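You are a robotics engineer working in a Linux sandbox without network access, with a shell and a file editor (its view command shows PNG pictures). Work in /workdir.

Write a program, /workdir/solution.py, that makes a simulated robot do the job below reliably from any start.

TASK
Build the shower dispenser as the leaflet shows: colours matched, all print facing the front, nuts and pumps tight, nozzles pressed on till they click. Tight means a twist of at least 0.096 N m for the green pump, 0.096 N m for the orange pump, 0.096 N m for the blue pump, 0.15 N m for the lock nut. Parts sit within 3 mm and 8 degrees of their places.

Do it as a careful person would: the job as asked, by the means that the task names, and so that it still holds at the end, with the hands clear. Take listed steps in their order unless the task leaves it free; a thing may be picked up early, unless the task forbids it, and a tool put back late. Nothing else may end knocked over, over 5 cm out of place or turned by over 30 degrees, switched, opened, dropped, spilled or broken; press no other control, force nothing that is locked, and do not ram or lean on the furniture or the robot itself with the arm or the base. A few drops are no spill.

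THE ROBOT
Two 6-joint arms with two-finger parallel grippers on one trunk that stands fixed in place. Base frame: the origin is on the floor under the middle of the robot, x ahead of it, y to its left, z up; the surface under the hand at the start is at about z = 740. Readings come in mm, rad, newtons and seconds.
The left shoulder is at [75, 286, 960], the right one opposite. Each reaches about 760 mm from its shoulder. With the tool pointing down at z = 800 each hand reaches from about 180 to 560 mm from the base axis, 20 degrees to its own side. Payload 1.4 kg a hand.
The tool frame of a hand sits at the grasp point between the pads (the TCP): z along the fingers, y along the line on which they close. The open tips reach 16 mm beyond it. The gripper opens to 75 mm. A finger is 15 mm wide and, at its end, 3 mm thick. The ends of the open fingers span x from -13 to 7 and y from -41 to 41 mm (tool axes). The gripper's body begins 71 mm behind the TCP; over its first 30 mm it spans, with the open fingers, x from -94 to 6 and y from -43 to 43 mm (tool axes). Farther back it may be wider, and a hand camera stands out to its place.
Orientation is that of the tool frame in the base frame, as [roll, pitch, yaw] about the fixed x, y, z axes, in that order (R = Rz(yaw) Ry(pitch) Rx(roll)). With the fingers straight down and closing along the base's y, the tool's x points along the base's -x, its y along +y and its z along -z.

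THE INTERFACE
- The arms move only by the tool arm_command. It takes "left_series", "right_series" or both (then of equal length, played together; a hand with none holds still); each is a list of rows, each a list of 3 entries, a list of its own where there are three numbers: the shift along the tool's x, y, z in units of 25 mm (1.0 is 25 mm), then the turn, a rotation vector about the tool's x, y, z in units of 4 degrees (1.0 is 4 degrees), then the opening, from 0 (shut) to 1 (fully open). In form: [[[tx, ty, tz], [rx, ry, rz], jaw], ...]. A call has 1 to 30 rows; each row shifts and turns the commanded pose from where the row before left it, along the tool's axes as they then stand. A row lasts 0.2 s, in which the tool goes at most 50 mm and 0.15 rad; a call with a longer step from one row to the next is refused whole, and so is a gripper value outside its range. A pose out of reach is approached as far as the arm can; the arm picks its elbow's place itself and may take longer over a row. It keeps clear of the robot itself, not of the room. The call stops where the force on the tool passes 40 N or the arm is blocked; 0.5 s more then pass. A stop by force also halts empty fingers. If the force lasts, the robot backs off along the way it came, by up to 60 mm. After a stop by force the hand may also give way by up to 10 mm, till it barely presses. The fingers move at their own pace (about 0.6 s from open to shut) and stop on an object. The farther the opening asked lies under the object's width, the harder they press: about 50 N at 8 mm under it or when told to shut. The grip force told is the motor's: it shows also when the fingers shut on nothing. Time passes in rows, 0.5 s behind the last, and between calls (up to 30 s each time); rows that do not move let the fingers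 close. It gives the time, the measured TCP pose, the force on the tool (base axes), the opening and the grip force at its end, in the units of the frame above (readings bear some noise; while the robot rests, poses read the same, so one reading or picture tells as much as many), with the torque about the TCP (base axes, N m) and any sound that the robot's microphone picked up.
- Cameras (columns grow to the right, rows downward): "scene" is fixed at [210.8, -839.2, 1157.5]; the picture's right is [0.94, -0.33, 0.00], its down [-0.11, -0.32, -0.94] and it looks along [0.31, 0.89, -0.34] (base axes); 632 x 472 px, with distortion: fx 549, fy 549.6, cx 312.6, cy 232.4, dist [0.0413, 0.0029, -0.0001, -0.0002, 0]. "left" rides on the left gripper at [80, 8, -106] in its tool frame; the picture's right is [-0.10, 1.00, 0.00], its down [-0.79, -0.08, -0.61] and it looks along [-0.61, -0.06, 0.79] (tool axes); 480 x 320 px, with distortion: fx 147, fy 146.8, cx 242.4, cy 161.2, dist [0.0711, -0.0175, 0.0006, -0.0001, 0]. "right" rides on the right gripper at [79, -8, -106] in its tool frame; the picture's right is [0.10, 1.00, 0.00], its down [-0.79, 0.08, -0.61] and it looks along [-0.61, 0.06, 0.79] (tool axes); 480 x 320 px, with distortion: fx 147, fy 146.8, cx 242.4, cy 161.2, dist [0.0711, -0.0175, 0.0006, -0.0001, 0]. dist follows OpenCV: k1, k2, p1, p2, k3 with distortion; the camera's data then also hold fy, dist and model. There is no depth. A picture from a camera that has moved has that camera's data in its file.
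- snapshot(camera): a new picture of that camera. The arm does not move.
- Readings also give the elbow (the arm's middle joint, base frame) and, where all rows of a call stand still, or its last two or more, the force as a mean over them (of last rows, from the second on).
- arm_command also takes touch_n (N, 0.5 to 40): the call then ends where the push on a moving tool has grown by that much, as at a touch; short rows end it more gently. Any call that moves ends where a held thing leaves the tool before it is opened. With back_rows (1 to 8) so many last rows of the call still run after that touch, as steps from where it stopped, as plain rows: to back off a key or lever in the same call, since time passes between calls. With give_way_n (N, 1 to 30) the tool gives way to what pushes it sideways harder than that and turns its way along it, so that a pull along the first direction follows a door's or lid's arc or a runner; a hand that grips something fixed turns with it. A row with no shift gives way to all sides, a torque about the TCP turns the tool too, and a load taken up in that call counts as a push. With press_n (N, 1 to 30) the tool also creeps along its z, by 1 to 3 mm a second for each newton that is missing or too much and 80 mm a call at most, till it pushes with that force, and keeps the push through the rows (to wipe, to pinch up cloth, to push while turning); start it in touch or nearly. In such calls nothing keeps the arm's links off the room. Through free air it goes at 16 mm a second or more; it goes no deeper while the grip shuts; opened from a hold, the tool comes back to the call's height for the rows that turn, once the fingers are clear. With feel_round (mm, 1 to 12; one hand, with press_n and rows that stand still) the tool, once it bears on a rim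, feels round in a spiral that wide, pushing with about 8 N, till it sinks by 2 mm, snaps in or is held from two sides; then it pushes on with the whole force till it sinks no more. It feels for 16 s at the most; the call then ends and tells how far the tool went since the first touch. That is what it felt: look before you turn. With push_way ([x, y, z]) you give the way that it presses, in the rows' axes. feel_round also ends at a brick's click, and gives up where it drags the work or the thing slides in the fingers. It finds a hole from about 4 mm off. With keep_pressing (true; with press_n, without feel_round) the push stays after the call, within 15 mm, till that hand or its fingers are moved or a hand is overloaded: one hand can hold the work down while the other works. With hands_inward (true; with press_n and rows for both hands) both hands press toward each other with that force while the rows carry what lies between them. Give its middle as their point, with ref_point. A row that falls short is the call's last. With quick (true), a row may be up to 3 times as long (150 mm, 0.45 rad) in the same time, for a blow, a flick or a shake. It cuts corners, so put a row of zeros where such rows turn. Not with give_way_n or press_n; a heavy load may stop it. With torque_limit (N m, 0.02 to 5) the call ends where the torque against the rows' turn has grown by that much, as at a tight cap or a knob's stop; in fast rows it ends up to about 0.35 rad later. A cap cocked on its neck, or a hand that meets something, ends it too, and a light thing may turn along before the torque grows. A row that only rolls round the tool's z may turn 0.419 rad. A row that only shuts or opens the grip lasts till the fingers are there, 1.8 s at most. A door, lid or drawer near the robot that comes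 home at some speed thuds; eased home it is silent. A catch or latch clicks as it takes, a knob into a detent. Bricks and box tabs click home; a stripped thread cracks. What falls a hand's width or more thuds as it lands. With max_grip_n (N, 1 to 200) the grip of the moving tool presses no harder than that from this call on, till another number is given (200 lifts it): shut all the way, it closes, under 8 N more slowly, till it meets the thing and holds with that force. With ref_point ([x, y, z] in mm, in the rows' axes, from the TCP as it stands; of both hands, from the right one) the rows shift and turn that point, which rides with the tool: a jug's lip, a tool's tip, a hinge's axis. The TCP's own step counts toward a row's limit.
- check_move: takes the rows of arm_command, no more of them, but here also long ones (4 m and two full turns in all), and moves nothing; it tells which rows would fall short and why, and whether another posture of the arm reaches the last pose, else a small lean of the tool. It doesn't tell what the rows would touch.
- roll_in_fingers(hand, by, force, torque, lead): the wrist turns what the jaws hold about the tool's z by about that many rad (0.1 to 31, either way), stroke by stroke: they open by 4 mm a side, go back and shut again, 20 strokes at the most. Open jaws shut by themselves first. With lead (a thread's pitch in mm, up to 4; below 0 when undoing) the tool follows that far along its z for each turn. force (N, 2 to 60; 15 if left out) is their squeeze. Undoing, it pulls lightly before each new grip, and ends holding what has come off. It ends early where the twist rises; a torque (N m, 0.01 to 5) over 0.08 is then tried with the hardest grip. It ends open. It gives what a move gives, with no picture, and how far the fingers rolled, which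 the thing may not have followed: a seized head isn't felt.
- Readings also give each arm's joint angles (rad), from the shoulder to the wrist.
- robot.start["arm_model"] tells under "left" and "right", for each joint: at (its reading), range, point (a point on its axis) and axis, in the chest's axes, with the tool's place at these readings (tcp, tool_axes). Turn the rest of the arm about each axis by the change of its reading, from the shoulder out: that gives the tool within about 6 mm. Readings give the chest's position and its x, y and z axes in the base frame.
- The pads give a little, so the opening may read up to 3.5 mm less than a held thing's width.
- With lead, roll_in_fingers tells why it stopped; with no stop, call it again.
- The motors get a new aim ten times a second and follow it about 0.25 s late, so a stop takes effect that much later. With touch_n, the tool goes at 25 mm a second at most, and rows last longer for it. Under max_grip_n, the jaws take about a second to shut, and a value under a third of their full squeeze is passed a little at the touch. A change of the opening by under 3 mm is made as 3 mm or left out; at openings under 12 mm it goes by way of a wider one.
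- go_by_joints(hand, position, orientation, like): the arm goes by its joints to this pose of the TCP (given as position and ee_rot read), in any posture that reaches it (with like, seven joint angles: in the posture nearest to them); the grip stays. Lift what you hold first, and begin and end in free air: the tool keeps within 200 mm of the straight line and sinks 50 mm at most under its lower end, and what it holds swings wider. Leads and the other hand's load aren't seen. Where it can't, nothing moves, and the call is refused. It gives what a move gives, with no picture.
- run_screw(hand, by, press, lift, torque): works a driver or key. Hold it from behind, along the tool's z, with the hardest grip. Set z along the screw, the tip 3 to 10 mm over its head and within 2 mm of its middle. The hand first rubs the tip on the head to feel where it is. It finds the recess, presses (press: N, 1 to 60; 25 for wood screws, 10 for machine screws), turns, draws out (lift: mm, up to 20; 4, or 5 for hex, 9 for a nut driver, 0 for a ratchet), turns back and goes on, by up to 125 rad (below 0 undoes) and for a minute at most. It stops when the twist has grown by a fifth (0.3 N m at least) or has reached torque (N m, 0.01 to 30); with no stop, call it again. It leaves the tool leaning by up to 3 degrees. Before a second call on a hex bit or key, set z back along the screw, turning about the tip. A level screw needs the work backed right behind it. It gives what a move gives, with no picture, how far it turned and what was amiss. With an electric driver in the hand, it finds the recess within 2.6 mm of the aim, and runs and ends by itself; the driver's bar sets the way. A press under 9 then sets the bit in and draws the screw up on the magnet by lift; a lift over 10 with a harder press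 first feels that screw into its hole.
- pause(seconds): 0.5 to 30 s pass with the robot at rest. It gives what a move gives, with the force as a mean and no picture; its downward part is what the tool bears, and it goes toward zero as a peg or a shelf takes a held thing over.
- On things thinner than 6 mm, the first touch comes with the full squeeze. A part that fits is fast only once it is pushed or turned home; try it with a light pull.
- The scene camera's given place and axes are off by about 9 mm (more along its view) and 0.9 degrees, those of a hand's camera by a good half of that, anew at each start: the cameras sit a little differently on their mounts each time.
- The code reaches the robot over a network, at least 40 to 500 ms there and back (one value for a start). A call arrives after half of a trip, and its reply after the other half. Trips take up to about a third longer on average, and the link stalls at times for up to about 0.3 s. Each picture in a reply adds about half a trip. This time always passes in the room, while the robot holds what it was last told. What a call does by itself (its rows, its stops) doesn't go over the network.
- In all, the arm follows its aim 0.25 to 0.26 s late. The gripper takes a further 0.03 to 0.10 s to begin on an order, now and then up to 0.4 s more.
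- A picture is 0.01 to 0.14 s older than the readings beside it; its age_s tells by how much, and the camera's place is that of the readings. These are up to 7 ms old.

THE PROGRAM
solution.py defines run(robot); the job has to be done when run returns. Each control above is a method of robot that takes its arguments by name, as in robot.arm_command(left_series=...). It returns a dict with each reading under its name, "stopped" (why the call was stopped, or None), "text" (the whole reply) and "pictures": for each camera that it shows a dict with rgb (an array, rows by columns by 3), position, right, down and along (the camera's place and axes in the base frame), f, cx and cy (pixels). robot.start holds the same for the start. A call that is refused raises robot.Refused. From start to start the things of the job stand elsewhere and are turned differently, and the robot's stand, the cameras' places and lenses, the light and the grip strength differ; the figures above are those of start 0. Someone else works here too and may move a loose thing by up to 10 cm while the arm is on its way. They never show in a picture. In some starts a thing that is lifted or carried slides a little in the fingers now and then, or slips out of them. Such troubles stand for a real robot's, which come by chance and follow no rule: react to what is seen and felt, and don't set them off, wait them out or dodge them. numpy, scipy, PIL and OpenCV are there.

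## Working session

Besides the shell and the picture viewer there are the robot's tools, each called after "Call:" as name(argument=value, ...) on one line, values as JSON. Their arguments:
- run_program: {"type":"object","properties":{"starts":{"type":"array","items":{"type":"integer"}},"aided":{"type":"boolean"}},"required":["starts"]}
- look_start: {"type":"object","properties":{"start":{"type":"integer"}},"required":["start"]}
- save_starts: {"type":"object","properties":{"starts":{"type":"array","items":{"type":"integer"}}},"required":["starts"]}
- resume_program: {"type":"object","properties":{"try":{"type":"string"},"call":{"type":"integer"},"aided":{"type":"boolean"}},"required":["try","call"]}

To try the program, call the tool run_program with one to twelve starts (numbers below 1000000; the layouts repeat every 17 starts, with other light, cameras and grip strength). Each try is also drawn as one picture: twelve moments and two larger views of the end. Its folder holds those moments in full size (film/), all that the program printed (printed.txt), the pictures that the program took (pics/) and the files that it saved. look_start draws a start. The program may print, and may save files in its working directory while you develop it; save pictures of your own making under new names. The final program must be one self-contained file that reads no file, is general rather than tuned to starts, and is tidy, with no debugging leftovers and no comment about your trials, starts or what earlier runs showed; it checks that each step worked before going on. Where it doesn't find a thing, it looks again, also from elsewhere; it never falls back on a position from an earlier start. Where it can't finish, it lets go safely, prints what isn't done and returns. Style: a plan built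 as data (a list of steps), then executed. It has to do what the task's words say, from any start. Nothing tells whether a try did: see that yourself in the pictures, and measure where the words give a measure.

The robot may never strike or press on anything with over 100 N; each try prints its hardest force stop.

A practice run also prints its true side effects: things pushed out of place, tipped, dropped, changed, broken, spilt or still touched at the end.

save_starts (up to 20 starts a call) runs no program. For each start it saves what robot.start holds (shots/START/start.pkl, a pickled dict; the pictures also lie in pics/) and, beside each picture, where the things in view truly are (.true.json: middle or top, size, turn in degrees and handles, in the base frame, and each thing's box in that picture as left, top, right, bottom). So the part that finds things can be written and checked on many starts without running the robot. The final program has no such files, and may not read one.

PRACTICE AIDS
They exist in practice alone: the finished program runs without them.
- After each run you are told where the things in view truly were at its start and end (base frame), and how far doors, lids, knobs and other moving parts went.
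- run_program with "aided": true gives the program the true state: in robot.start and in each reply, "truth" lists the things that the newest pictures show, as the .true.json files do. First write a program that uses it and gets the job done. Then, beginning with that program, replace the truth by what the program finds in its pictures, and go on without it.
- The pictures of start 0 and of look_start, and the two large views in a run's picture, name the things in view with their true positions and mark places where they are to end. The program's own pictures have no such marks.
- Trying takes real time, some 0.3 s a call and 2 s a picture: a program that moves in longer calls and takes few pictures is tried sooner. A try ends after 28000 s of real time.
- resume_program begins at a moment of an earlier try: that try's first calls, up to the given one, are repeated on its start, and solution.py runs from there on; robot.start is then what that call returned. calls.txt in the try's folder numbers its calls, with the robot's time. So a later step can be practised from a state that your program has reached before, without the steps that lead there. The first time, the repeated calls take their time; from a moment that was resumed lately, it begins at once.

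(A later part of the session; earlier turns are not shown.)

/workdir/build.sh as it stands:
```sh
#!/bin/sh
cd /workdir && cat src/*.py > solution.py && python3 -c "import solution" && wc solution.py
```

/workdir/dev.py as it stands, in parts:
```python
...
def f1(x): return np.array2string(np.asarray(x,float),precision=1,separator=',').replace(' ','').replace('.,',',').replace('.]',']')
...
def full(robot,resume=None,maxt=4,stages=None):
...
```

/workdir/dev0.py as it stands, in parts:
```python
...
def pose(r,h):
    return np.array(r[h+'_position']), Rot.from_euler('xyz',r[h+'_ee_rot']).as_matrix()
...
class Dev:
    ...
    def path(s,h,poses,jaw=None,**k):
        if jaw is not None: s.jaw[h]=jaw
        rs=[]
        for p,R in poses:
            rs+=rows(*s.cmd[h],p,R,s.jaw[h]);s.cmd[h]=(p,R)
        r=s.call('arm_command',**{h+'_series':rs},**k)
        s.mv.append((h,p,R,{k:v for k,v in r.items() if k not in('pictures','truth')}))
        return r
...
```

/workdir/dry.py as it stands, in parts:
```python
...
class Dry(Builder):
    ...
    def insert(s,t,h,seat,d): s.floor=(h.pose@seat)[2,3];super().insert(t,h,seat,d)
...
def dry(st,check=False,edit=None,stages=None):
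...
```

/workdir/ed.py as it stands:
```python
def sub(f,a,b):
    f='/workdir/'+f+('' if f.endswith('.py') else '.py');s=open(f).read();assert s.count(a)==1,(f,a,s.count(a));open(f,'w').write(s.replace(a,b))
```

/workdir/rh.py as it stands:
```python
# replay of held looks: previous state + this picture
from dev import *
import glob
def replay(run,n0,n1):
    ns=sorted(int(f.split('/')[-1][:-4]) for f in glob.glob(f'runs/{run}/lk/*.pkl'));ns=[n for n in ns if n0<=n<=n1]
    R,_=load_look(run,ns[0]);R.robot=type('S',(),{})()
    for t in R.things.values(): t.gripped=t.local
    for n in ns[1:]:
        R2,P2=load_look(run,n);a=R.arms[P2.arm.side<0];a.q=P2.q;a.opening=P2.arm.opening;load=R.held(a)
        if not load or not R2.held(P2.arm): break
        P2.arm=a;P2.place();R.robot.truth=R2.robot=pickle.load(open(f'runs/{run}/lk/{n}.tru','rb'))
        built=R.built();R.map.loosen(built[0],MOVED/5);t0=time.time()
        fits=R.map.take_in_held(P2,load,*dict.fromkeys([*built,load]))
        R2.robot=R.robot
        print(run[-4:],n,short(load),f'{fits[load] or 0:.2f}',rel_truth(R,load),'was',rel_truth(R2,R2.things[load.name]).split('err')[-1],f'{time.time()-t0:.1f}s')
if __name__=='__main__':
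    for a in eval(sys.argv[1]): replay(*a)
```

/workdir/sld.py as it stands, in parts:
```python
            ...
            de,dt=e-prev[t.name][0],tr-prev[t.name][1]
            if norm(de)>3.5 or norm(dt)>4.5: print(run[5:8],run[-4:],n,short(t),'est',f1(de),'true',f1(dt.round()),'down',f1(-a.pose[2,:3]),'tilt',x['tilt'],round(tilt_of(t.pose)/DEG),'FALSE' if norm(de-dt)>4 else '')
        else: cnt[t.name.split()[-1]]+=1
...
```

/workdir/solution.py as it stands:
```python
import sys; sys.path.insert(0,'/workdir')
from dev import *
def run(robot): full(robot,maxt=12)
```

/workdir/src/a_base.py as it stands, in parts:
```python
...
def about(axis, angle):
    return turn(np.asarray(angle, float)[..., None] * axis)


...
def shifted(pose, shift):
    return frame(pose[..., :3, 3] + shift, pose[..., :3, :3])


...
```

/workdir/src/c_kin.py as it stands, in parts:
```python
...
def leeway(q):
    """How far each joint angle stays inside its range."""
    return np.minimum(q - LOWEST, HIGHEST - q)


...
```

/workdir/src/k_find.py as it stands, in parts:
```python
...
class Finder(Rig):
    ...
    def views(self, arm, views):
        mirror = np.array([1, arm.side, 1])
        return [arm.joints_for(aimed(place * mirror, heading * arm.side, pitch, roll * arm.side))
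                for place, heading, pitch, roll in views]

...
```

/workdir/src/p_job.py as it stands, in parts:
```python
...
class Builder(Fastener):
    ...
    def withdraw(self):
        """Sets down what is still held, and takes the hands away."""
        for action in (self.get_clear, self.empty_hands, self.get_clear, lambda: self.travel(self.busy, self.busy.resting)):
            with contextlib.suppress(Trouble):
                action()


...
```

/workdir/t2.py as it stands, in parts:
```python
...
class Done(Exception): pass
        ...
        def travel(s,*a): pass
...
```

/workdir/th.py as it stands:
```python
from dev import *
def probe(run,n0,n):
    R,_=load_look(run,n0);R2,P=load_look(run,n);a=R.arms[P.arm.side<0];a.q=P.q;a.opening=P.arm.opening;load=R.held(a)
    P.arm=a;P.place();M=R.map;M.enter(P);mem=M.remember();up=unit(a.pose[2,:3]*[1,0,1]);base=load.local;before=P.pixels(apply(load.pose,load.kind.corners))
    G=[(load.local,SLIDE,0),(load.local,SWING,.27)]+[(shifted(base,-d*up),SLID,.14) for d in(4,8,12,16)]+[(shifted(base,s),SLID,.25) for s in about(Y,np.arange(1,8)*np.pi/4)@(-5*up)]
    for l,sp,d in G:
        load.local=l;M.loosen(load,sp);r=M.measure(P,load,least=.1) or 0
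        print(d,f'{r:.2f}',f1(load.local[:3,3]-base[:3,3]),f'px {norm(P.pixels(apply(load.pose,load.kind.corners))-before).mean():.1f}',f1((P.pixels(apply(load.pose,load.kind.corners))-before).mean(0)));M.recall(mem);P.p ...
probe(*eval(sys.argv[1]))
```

```bash
cd /workdir && sed -i 's/if norm(de)>3.5 or norm(dt)>4.5:/if norm(de)>3.5 or (dt@-a.pose[2,:3])>3.5:/' sld.py && python3 sld.py 029 027 028 025 026 | cut -c1-130 | head -60
```

```text
025 1020 469 bpum est [-4.9,0.1,5.1] true [-0,0,-0] down [0.5,0,0.9] tilt 1 4 FALSE
025 1020 525 gnoz est [-3.2,0,-7.8] true [-20,7,-8] down [0.8,-0.1,0.5] tilt 11 12 FALSE
025 1023 428 snut est [-1,0.2,3.9] true [6,1,-3] down [-0.6,0,0.8] tilt 3 3 FALSE
025 1023 678 onoz est [-2.3,-0.1,2.7] true [0,0,-0] down [-0.2,-0,1] tilt 5 2 
025 1025 436 gpum est [-3.2,-0,2.6] true [-0,-0,0] down [0.6,0,0.8] tilt 0 4 
025 1025 601 onoz est [-2.7,-0.3,4.6] true [2,1,1] down [0.4,-0,0.9] tilt 2 5 FALSE
025 1026 683 onoz est [2.8,0.2,10.9] true [0,-1,0] down [0.6,0,0.8] tilt 4 21 FALSE
025 1028 326 bfla est [0.4,-0.3,-4.5] true [0,-1,-5] down [1,-0,0.2] tilt 4 5 
025 1031 43 gfla est [6.2,-0.1,12.5] true [5,-0,15] down [0.4,0,0.9] tilt 1 1 
025 1032 321 snut est [6.7,0.1,11.2] true [1,-2,-1] down [0.3,-0,1] tilt 3 2 FALSE
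025 1032 384 gpum est [-4.4,0.1,5] true [-0,1,0] down [0.6,-0,0.8] tilt 1 7 FALSE
025 1032 441 opum est [-7.2,0.1,7.1] true [0,1,0] down [0.6,-0,0.8] tilt 2 9 FALSE
025 1032 443 opum est [3.4,-0.1,-3.3] true [-1,-0,0] down [0.5,-0,0.9] tilt 8 5 FALSE
025 1032 445 opum est [-3,-0,2.9] true [-0,-0,1] down [0.5,-0,0.8] tilt 3 4 
029 1041 55 gfla est [0.1,0.1,0] true [18,11,8] down [0.4,0,0.9] tilt 2 1 FALSE
029 1041 488 gpum est [-3.9,0.2,2.1] true [0,1,1] down [0.6,-0,0.8] tilt 2 3 FALSE
029 1043 383 bnam est [2.4,-0.2,-3.7] true [-0,-0,-2] down [0.7,0,0.7] tilt 2 11 
029 1043 513 fnut est [-15,-0.1,-6.5] true [0,0,-1] down [0.7,0,0.7] tilt 0 1 FALSE
029 1044 135 bfla est [-4,0,1.4] true [-10,3,2] down [0.3,0,1] tilt 4 4 FALSE
029 1044 309 snut est [-6.4,-0.1,8.3] true [6,-7,2] down [-0.3,0,1] tilt 1 8 FALSE
029 1044 313 snut est [-3.9,0.1,2.3] true [0,1,0] down [-0.1,0,1] tilt 10 23 FALSE
029 1048 371 snut est [-9.7,-0.2,0.9] true [-2,-1,0] down [0.2,-0,1] tilt 1 10 FALSE
029 1048 387 snut est [4.4,-0,6.3] true [1,0,-0] down [0.2,-0,1] tilt 16 0 FALSE
029 1048 765 bnoz est [-2.5,-0.2,4.9] true [-1,0,-1] down [0.3,-0,0.9] tilt 1 3 FALSE
029 1048 782 bnoz est [-5,-0.2,2.7] true [-6,-0,7] down [0.3,0,1] tilt 78 24 FALSE
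029 1048 804 bnoz est [-3.4,-0,6] true [-0,0,0] down [0.2,-0,1] tilt 1 6 FALSE
029 1050 69 gfla est [-3.1,0.1,-3.8] true [-3,-0,-5] down [0.4,-0,0.9] tilt 2 1 
029 1050 534 opum est [-3.6,0.1,2.2] true [-3,1,1] down [0.4,0,0.9] tilt 1 4 
029 1050 696 bnoz est [-0.8,0.1,7.6] true [-0,-0,0] down [0.5,-0,0.9] tilt 1 21 FALSE
029 1050 716 bnoz est [-1.6,-0,-0.6] true [-9,1,10] down [-0.1,0,1] tilt 50 18 FALSE
029 1050 719 bnoz est [-8,-1.1,8.3] true [-1,-1,0] down [0.2,-0,1] tilt 66 45 FALSE
029 1050 736 bnoz est [-3.8,-0.5,7.1] true [1,1,0] down [0.2,-0,1] tilt 3 6 FALSE
029 1050 755 bnoz est [-17.8,-0.2,24] true [-10,-1,9] down [-0.2,0.1,1] tilt 49 9 FALSE
029 1050 758 bnoz est [-1.5,0.2,3.3] true [0,1,-1] down [-0.3,0,0.9] tilt 40 1 FALSE
029 1052 59 gfla est [3.7,1.4,-8.3] true [0,6,-0] down [-0.7,-0,0.7] tilt 1 1 FALSE
{'nozzle': 55, 'flask': 91, 'nameplate': 112, 'bar': 19, 'nut': 36, 'pump': 44}
```

```bash
cd /workdir && python3 - <<'E'
from ed import sub
sub('src/g_map','''        guesses += [(shifted(load.local, -drop * up), SLID, 0.14) for drop in (4, 8, 12, 16)]
        guesses += [(shifted(load.local, shift), SLID, 0.25) for shift in about(Y, np.arange(1, 8) * np.pi / 4) @ (-5 * up)]
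''','''        guesses += [(shifted(load.local, -drop * up), SLID, 0.17) for drop in (-4.5, 4, 8, 12, 16)]
''')
E
python3 rh.py "[('031_start1061',305,313),('025_start1031',38,50),('029_start1050',60,75),('031_start1067',305,313),('031_start1066',285,297)]"; ./build.sh
```

```text
1061 307 snut 0.30 true[109.6,9.8,155]y-44t1 err[-1,-0.5,-0.2] was [-1,-0.5,-0.2] 0.4s
1061 309 snut 0.00 true[106.7,8.6,145]y-44t2 err[-0.5,-0.9,-0.2] was [4.3,-0.8,-5.6] 0.3s
1061 311 snut 0.41 true[101.7,9.3,155]y-44t4 err[-0.6,-1,-0.8] was [4.2,-0.8,-7] 0.3s
1061 313 snut 0.00 true[100.7,8.3,141]y-44t5 err[-1.3,-1,-0.2] was [3.6,-0.7,-7] 0.3s
1031 43 gfla 0.77 true[146.2,-313.9,75]y-105t1 err[0.8,-0.6,1.5] was [1.7,-0.7,2.7] 0.5s
1050 65 gfla 0.66 true[-58,10,114]y0t1 err[1,0.8,-0.4] was [1,0.8,-0.4] 0.4s
1050 67 gfla 0.62 true[-61,10,103]y0t1 err[0.5,-0.1,0.7] was [0.5,-0.1,0.7] 0.5s
1050 69 gfla 0.59 true[-62,8,103]y-1t2 err[0.4,0.3,-0] was [0.5,0.4,-0.1] 0.5s
1050 71 gfla 0.57 true[-63,8,102]y0t1 err[0.4,0.5,-0.1] was [0.4,0.5,-0.1] 0.5s
1050 74 gfla 0.51 true[-63,7,85]y0t1 err[0.5,-0.1,0.1] was [0.6,-0,0.1] 0.4s
1067 307 bnam 0.67 true[61.6,-30.5,52]y1t2 err[0.3,-0.3,-0.1] was [0.3,-0.3,-0.1] 0.5s
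1067 309 bnam 0.60 true[61.2,-34.5,33]y0t7 err[0.4,0.2,0.5] was [1.9,0.3,-11] 0.3s
1067 311 bnam 0.75 true[60.1,-35.4,50]y0t8 err[0.1,0.5,0.4] was [0.2,0.7,0.6] 0.2s
1067 313 bnam 0.79 true[67.3,-34,45]y0t8 err[0.2,0.5,0.7] was [0.3,0.7,0.7] 0.2s
1066 287 fnut 0.57 true[-106,8,146]y-58t1 err[1.7,-1.2,1.3] was [1.7,-1.2,1.3] 0.2s
1066 289 fnut 0.59 true[-106,7,144]y-58t1 err[1.2,-0.7,1.7] was [1.2,-0.7,1.7] 0.2s
1066 291 fnut 0.62 true[-107,8,145]y-57t1 err[1.7,-1.1,1.8] was [1.7,-1.1,1.8] 0.2s
1066 293 fnut 0.32 true[-106,8,135]y-58t0 err[1.6,-1,1] was [1.4,-0.9,-5.8] 0.2s
  2534  16216 134050 solution.py
```

Call:
run_program(starts=[1071])

```text
start 1071: the program ran to its end; ended at 1755 s after 698 calls; force stops 0; side effects: none; picture: runs/034_start1071/film.png
truly, at the start (base frame, mm): dispenser stand middle [494.0, -27.0, 806.0], turned 118.0 degrees; green flask middle [272.0, 368.0, 805.0], turned -168.0 degrees; green nameplate middle [400.0, 155.0, 758.0], turned -90.0 degrees; orange flask middle [558.0, 228.0, 805.0], turned 85.0 degrees; orange nameplate middle [400.0, 305.0, 758.0], turned -90.0 degrees; blue flask middle [300.0, 276.0, 805.0], turned 62.0 degrees; blue nameplate middle [400.0, 230.0, 758.0], turned -90.0 degrees; lock bar middle [325.0, -50.0, 753.0], turned -90.0 degrees; green pump middle [555.0, -375.0, 817.0], turned -90.0 degrees; green nozzle middle [463.0, -318.0, 749.0], turned -90.0 degrees; orange pump middle [555.0, -265.0, 817.0], turned -90.0 degrees; orange nozzle middle [473.0, -382.0, 749.0], turned -128.0 degrees; blue pump middle [555.0, -320.0, 817.0], turned -90.0 degrees; blue nozzle middle [485.0, -191.0, 749.0], turned 54.0 degrees; lock nut middle [354.0, -227.0, 748.0], turned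 -84.0 degrees; lock nut middle [405.0, -246.0, 748.0], turned -120.0 degrees
truly, at the end (base frame, mm): dispenser stand middle [458.0, -56.0, 806.0], turned -91.0 degrees; green flask middle [468.0, 6.0, 811.0], turned -92.0 degrees; green nameplate middle [427.0, 7.0, 760.0], turned -91.0 degrees; orange flask middle [466.0, -56.0, 811.0], turned -92.0 degrees; orange nameplate middle [425.0, -56.0, 760.0], turned -92.0 degrees; blue flask middle [465.0, -118.0, 811.0], turned -92.0 degrees; blue nameplate middle [424.0, -118.0, 760.0], turned -91.0 degrees; lock bar middle [467.0, -57.0, 856.0], turned -91.0 degrees; green pump middle [468.0, 6.0, 831.0], turned -38.0 degrees; green nozzle middle [456.0, 6.0, 898.0], turned -89.0 degrees; orange pump middle [466.0, -56.0, 831.0], turned -62.0 degrees; orange nozzle middle [455.0, -56.0, 897.0], turned -93.0 degrees; blue pump middle [465.0, -118.0, 831.0], turned -65.0 degrees; lock nut middle [468.0, 50.0, 867.0], turned -54.0 degrees; lock nut middle [464.0, -162.0, 867.0], turned -68.0 degrees
The dispenser is built.
```

View /workdir/runs/034_start1071/film.png

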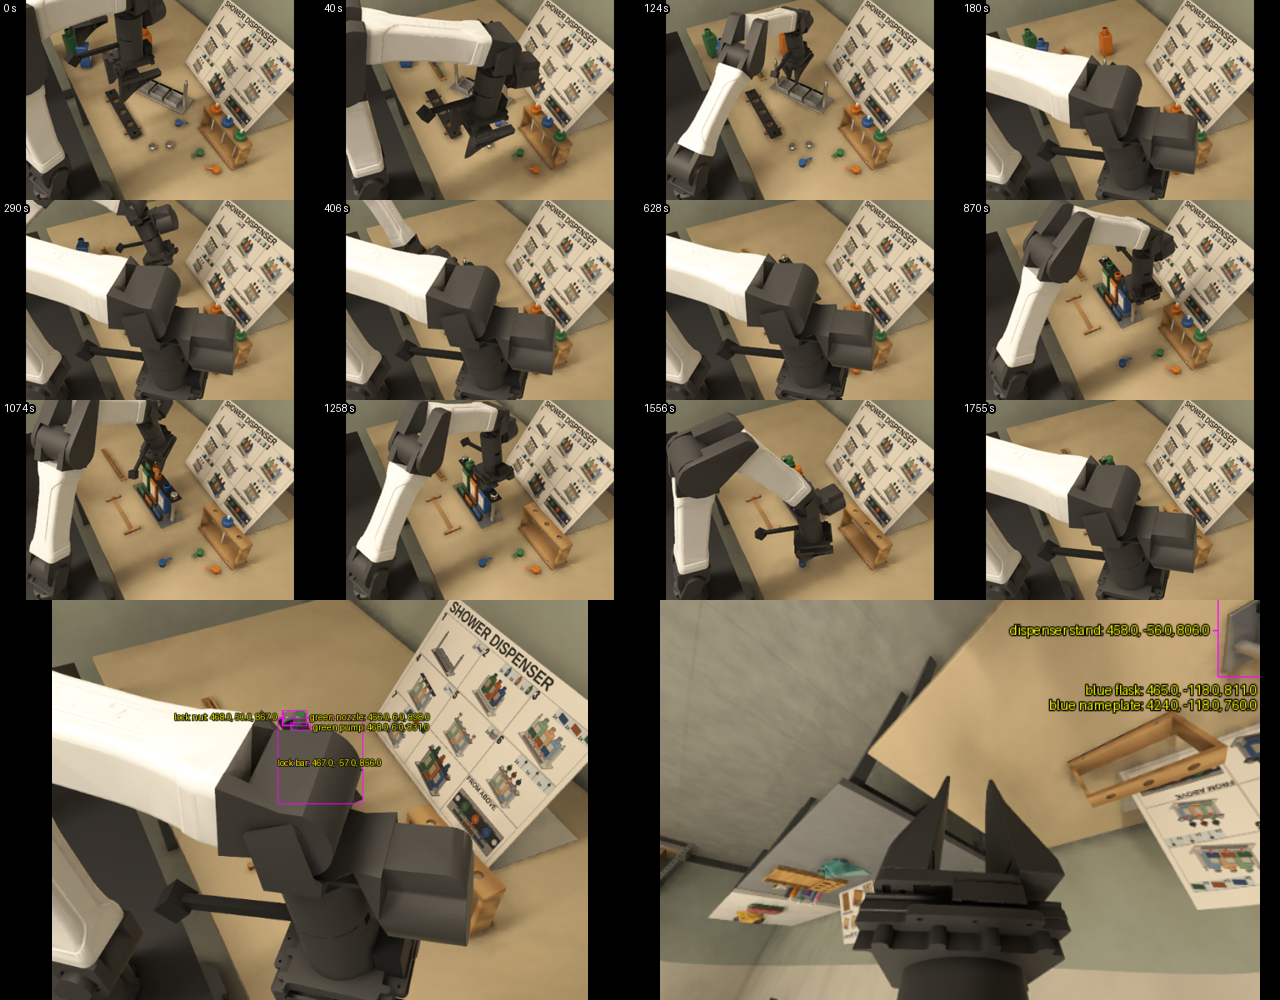

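```bash
cd /workdir; cat runs/034_start1071/printed.txt; ls runs/034_start1071/film; ls runs/034_start1071/pics | tail -4; tail -30 runs/034_start1071/calls.txt | cut -c1-120
```

```text
The dispenser is built.
00_0s.png
01_40s.png
02_124s.png
03_180s.png
04_290s.png
05_406s.png
06_628s.png
07_870s.png
08_1074s.png
09_1258s.png
10_1556s.png
11_1755s.png
738_right.json
738_right.png
740_right.json
740_right.png
669 1691.8 s arm_command
670 1695.2 s arm_command
671 1697.9 s arm_command
672 1699.3 s arm_command
673 1702.0 s arm_command
674 1702.4 s snapshot
675 1706.0 s arm_command
676 1706.5 s snapshot
677 1709.9 s arm_command
678 1710.3 s snapshot
679 1714.0 s arm_command
680 1714.5 s snapshot
681 1718.1 s arm_command
682 1720.3 s arm_command
683 1727.2 s arm_command
684 1730.6 s arm_command
685 1734.0 s arm_command
686 1736.9 s arm_command
687 1738.1 s arm_command
688 1739.3 s arm_command
689 1740.5 s arm_command
690 1741.6 s arm_command
691 1742.8 s arm_command
692 1743.9 s arm_command
693 1745.1 s go_by_joints
694 1746.3 s go_by_joints
695 1747.6 s arm_command
696 1749.1 s arm_command
697 1751.0 s arm_command
698 1755.2 s arm_command
```

```bash
cd /workdir && ls -l --time-style=full-iso e27.py th.py solution.py runs/034_start1071/ | cut -c25-; ls -l --time-style=full-iso runs/034_start1071/pics | sed -n '2p;$p'; ls -l --time-style=full-iso runs/031_start10*/log.txt runs/031_start10*/solution.py | cut -c25- | head -30; uptime; nproc
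```

```text
   8387 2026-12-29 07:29:39.452771338 +0000 e27.py
 134050 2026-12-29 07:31:55.788765215 +0000 solution.py
    843 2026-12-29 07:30:42.332991525 +0000 th.py



   16340 1970-01-01 00:00:00.000000000 +0000 calls.txt
    4096 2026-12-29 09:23:45.092463908 +0000 film
 1361535 1970-01-01 00:00:00.000000000 +0000 film.png
   20480 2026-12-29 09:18:23.601465145 +0000 pics
      24 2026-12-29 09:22:28.080467366 +0000 printed.txt
  134050 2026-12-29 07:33:43.276809835 +0000 solution.py
-rw-r--r-- 1 agent agent    273 1970-01-01 00:00:00.000000000 +0000 000_left.json
-rw-r--r-- 1 agent agent 179376 1970-01-01 00:00:00.000000000 +0000 740_right.png
 40051 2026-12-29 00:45:31.359734049 +0000 runs/031_start1054/log.txt
    96 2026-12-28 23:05:37.166900913 +0000 runs/031_start1054/solution.py
 40244 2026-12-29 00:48:06.467740591 +0000 runs/031_start1055/log.txt
    96 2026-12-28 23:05:36.650609084 +0000 runs/031_start1055/solution.py
 46531 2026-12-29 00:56:57.071762971 +0000 runs/031_start1057/log.txt
    96 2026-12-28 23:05:36.626696136 +0000 runs/031_start1057/solution.py
 45739 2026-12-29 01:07:03.659463745 +0000 runs/031_start1059/log.txt
    96 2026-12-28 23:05:37.387571861 +0000 runs/031_start1059/solution.py
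 43904 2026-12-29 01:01:34.303774664 +0000 runs/031_start1060/log.txt
    96 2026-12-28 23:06:11.062314967 +0000 runs/031_start1060/solution.py
 30868 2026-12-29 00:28:03.759689863 +0000 runs/031_start1061/log.txt
    96 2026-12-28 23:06:09.279021471 +0000 runs/031_start1061/solution.py
  6351 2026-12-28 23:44:18.579579137 +0000 runs/031_start1062/log.txt
    96 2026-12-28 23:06:12.986870213 +0000 runs/031_start1062/solution.py
 45679 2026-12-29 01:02:55.235778078 +0000 runs/031_start1066/log.txt
    96 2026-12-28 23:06:14.659317249 +0000 runs/031_start1066/solution.py
 46157 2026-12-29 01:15:32.801578481 +0000 runs/031_start1067/log.txt
    96 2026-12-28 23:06:48.806932544 +0000 runs/031_start1067/solution.py
 49933 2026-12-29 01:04:57.731783245 +0000 runs/031_start1068/log.txt
    96 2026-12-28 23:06:50.300376532 +0000 runs/031_start1068/solution.py
 59711 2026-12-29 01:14:16.008216024 +0000 runs/031_start1069/log.txt
    96 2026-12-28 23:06:52.665771124 +0000 runs/031_start1069/solution.py
 43652 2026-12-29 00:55:15.379758682 +0000 runs/031_start1070/log.txt
    96 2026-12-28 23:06:46.437294919 +0000 runs/031_start1070/solution.py
 09:25:04 up  2:11,  0 users,  load average: 0.10, 0.04, 0.01
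2
```

```bash
cd /workdir && python3 - <<'E'
from ed import sub
sub('src/p_job','''        """Sets down what is still held, and takes the hands away."""
        for action in (self.get_clear, self.empty_hands, self.get_clear, lambda: self.travel(self.busy, self.busy.resting)):
''','''        """Sets down what is still held, and takes the hands up and away."""
        arm = self.arms[0]
        for action in (self.get_clear, self.empty_hands, self.get_clear, lambda: self.travel(arm, *self.views(arm, OVERVIEW))):
''')
sub('src/k_find','''LOOKOUTS = ''','''OVERVIEW = [((280, 70, 1005), -25, 0, 0)]
LOOKOUTS = ''')
E
cat > stub.py <<'E'
import sys; sys.path.insert(0,'/workdir')
from dev import *
def run(robot):
    n=int(os.getcwd().split('start')[-1])
    if n%3==0: OFFSET.append(n)
    full(robot,maxt=12)
E
cat > dw.py <<'E'
from dry import *
R=dry(2,True,stages=1);R.withdraw();print(R.log[-3:],[f1(a.pose[:3,3]) for a in R.arms],leeway(R.arms[0].q).round(2))
E
python3 dw.py; cp stub.py solution.py; rm -rf old/src_035; cp -r src old/src_035; rm -rf runs/02[0-8]*/lk; df -h /workdir | tail -1
```

```text
2 73s 8pics cpu7 bfla:R35 park stand:L20 >[510,-14]-38 stand:R20 >[440,-0]-90 
['>[510,-14]-38', 'stand:R20', '>[440,-0]-90'] ['[280,70,1005]', '[237.5,-474.1,1012]'] [1.64 1.73 0.92 0.09 1.52 1.72]
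/dev/vda        252G  5.0G   77G   7% /
```

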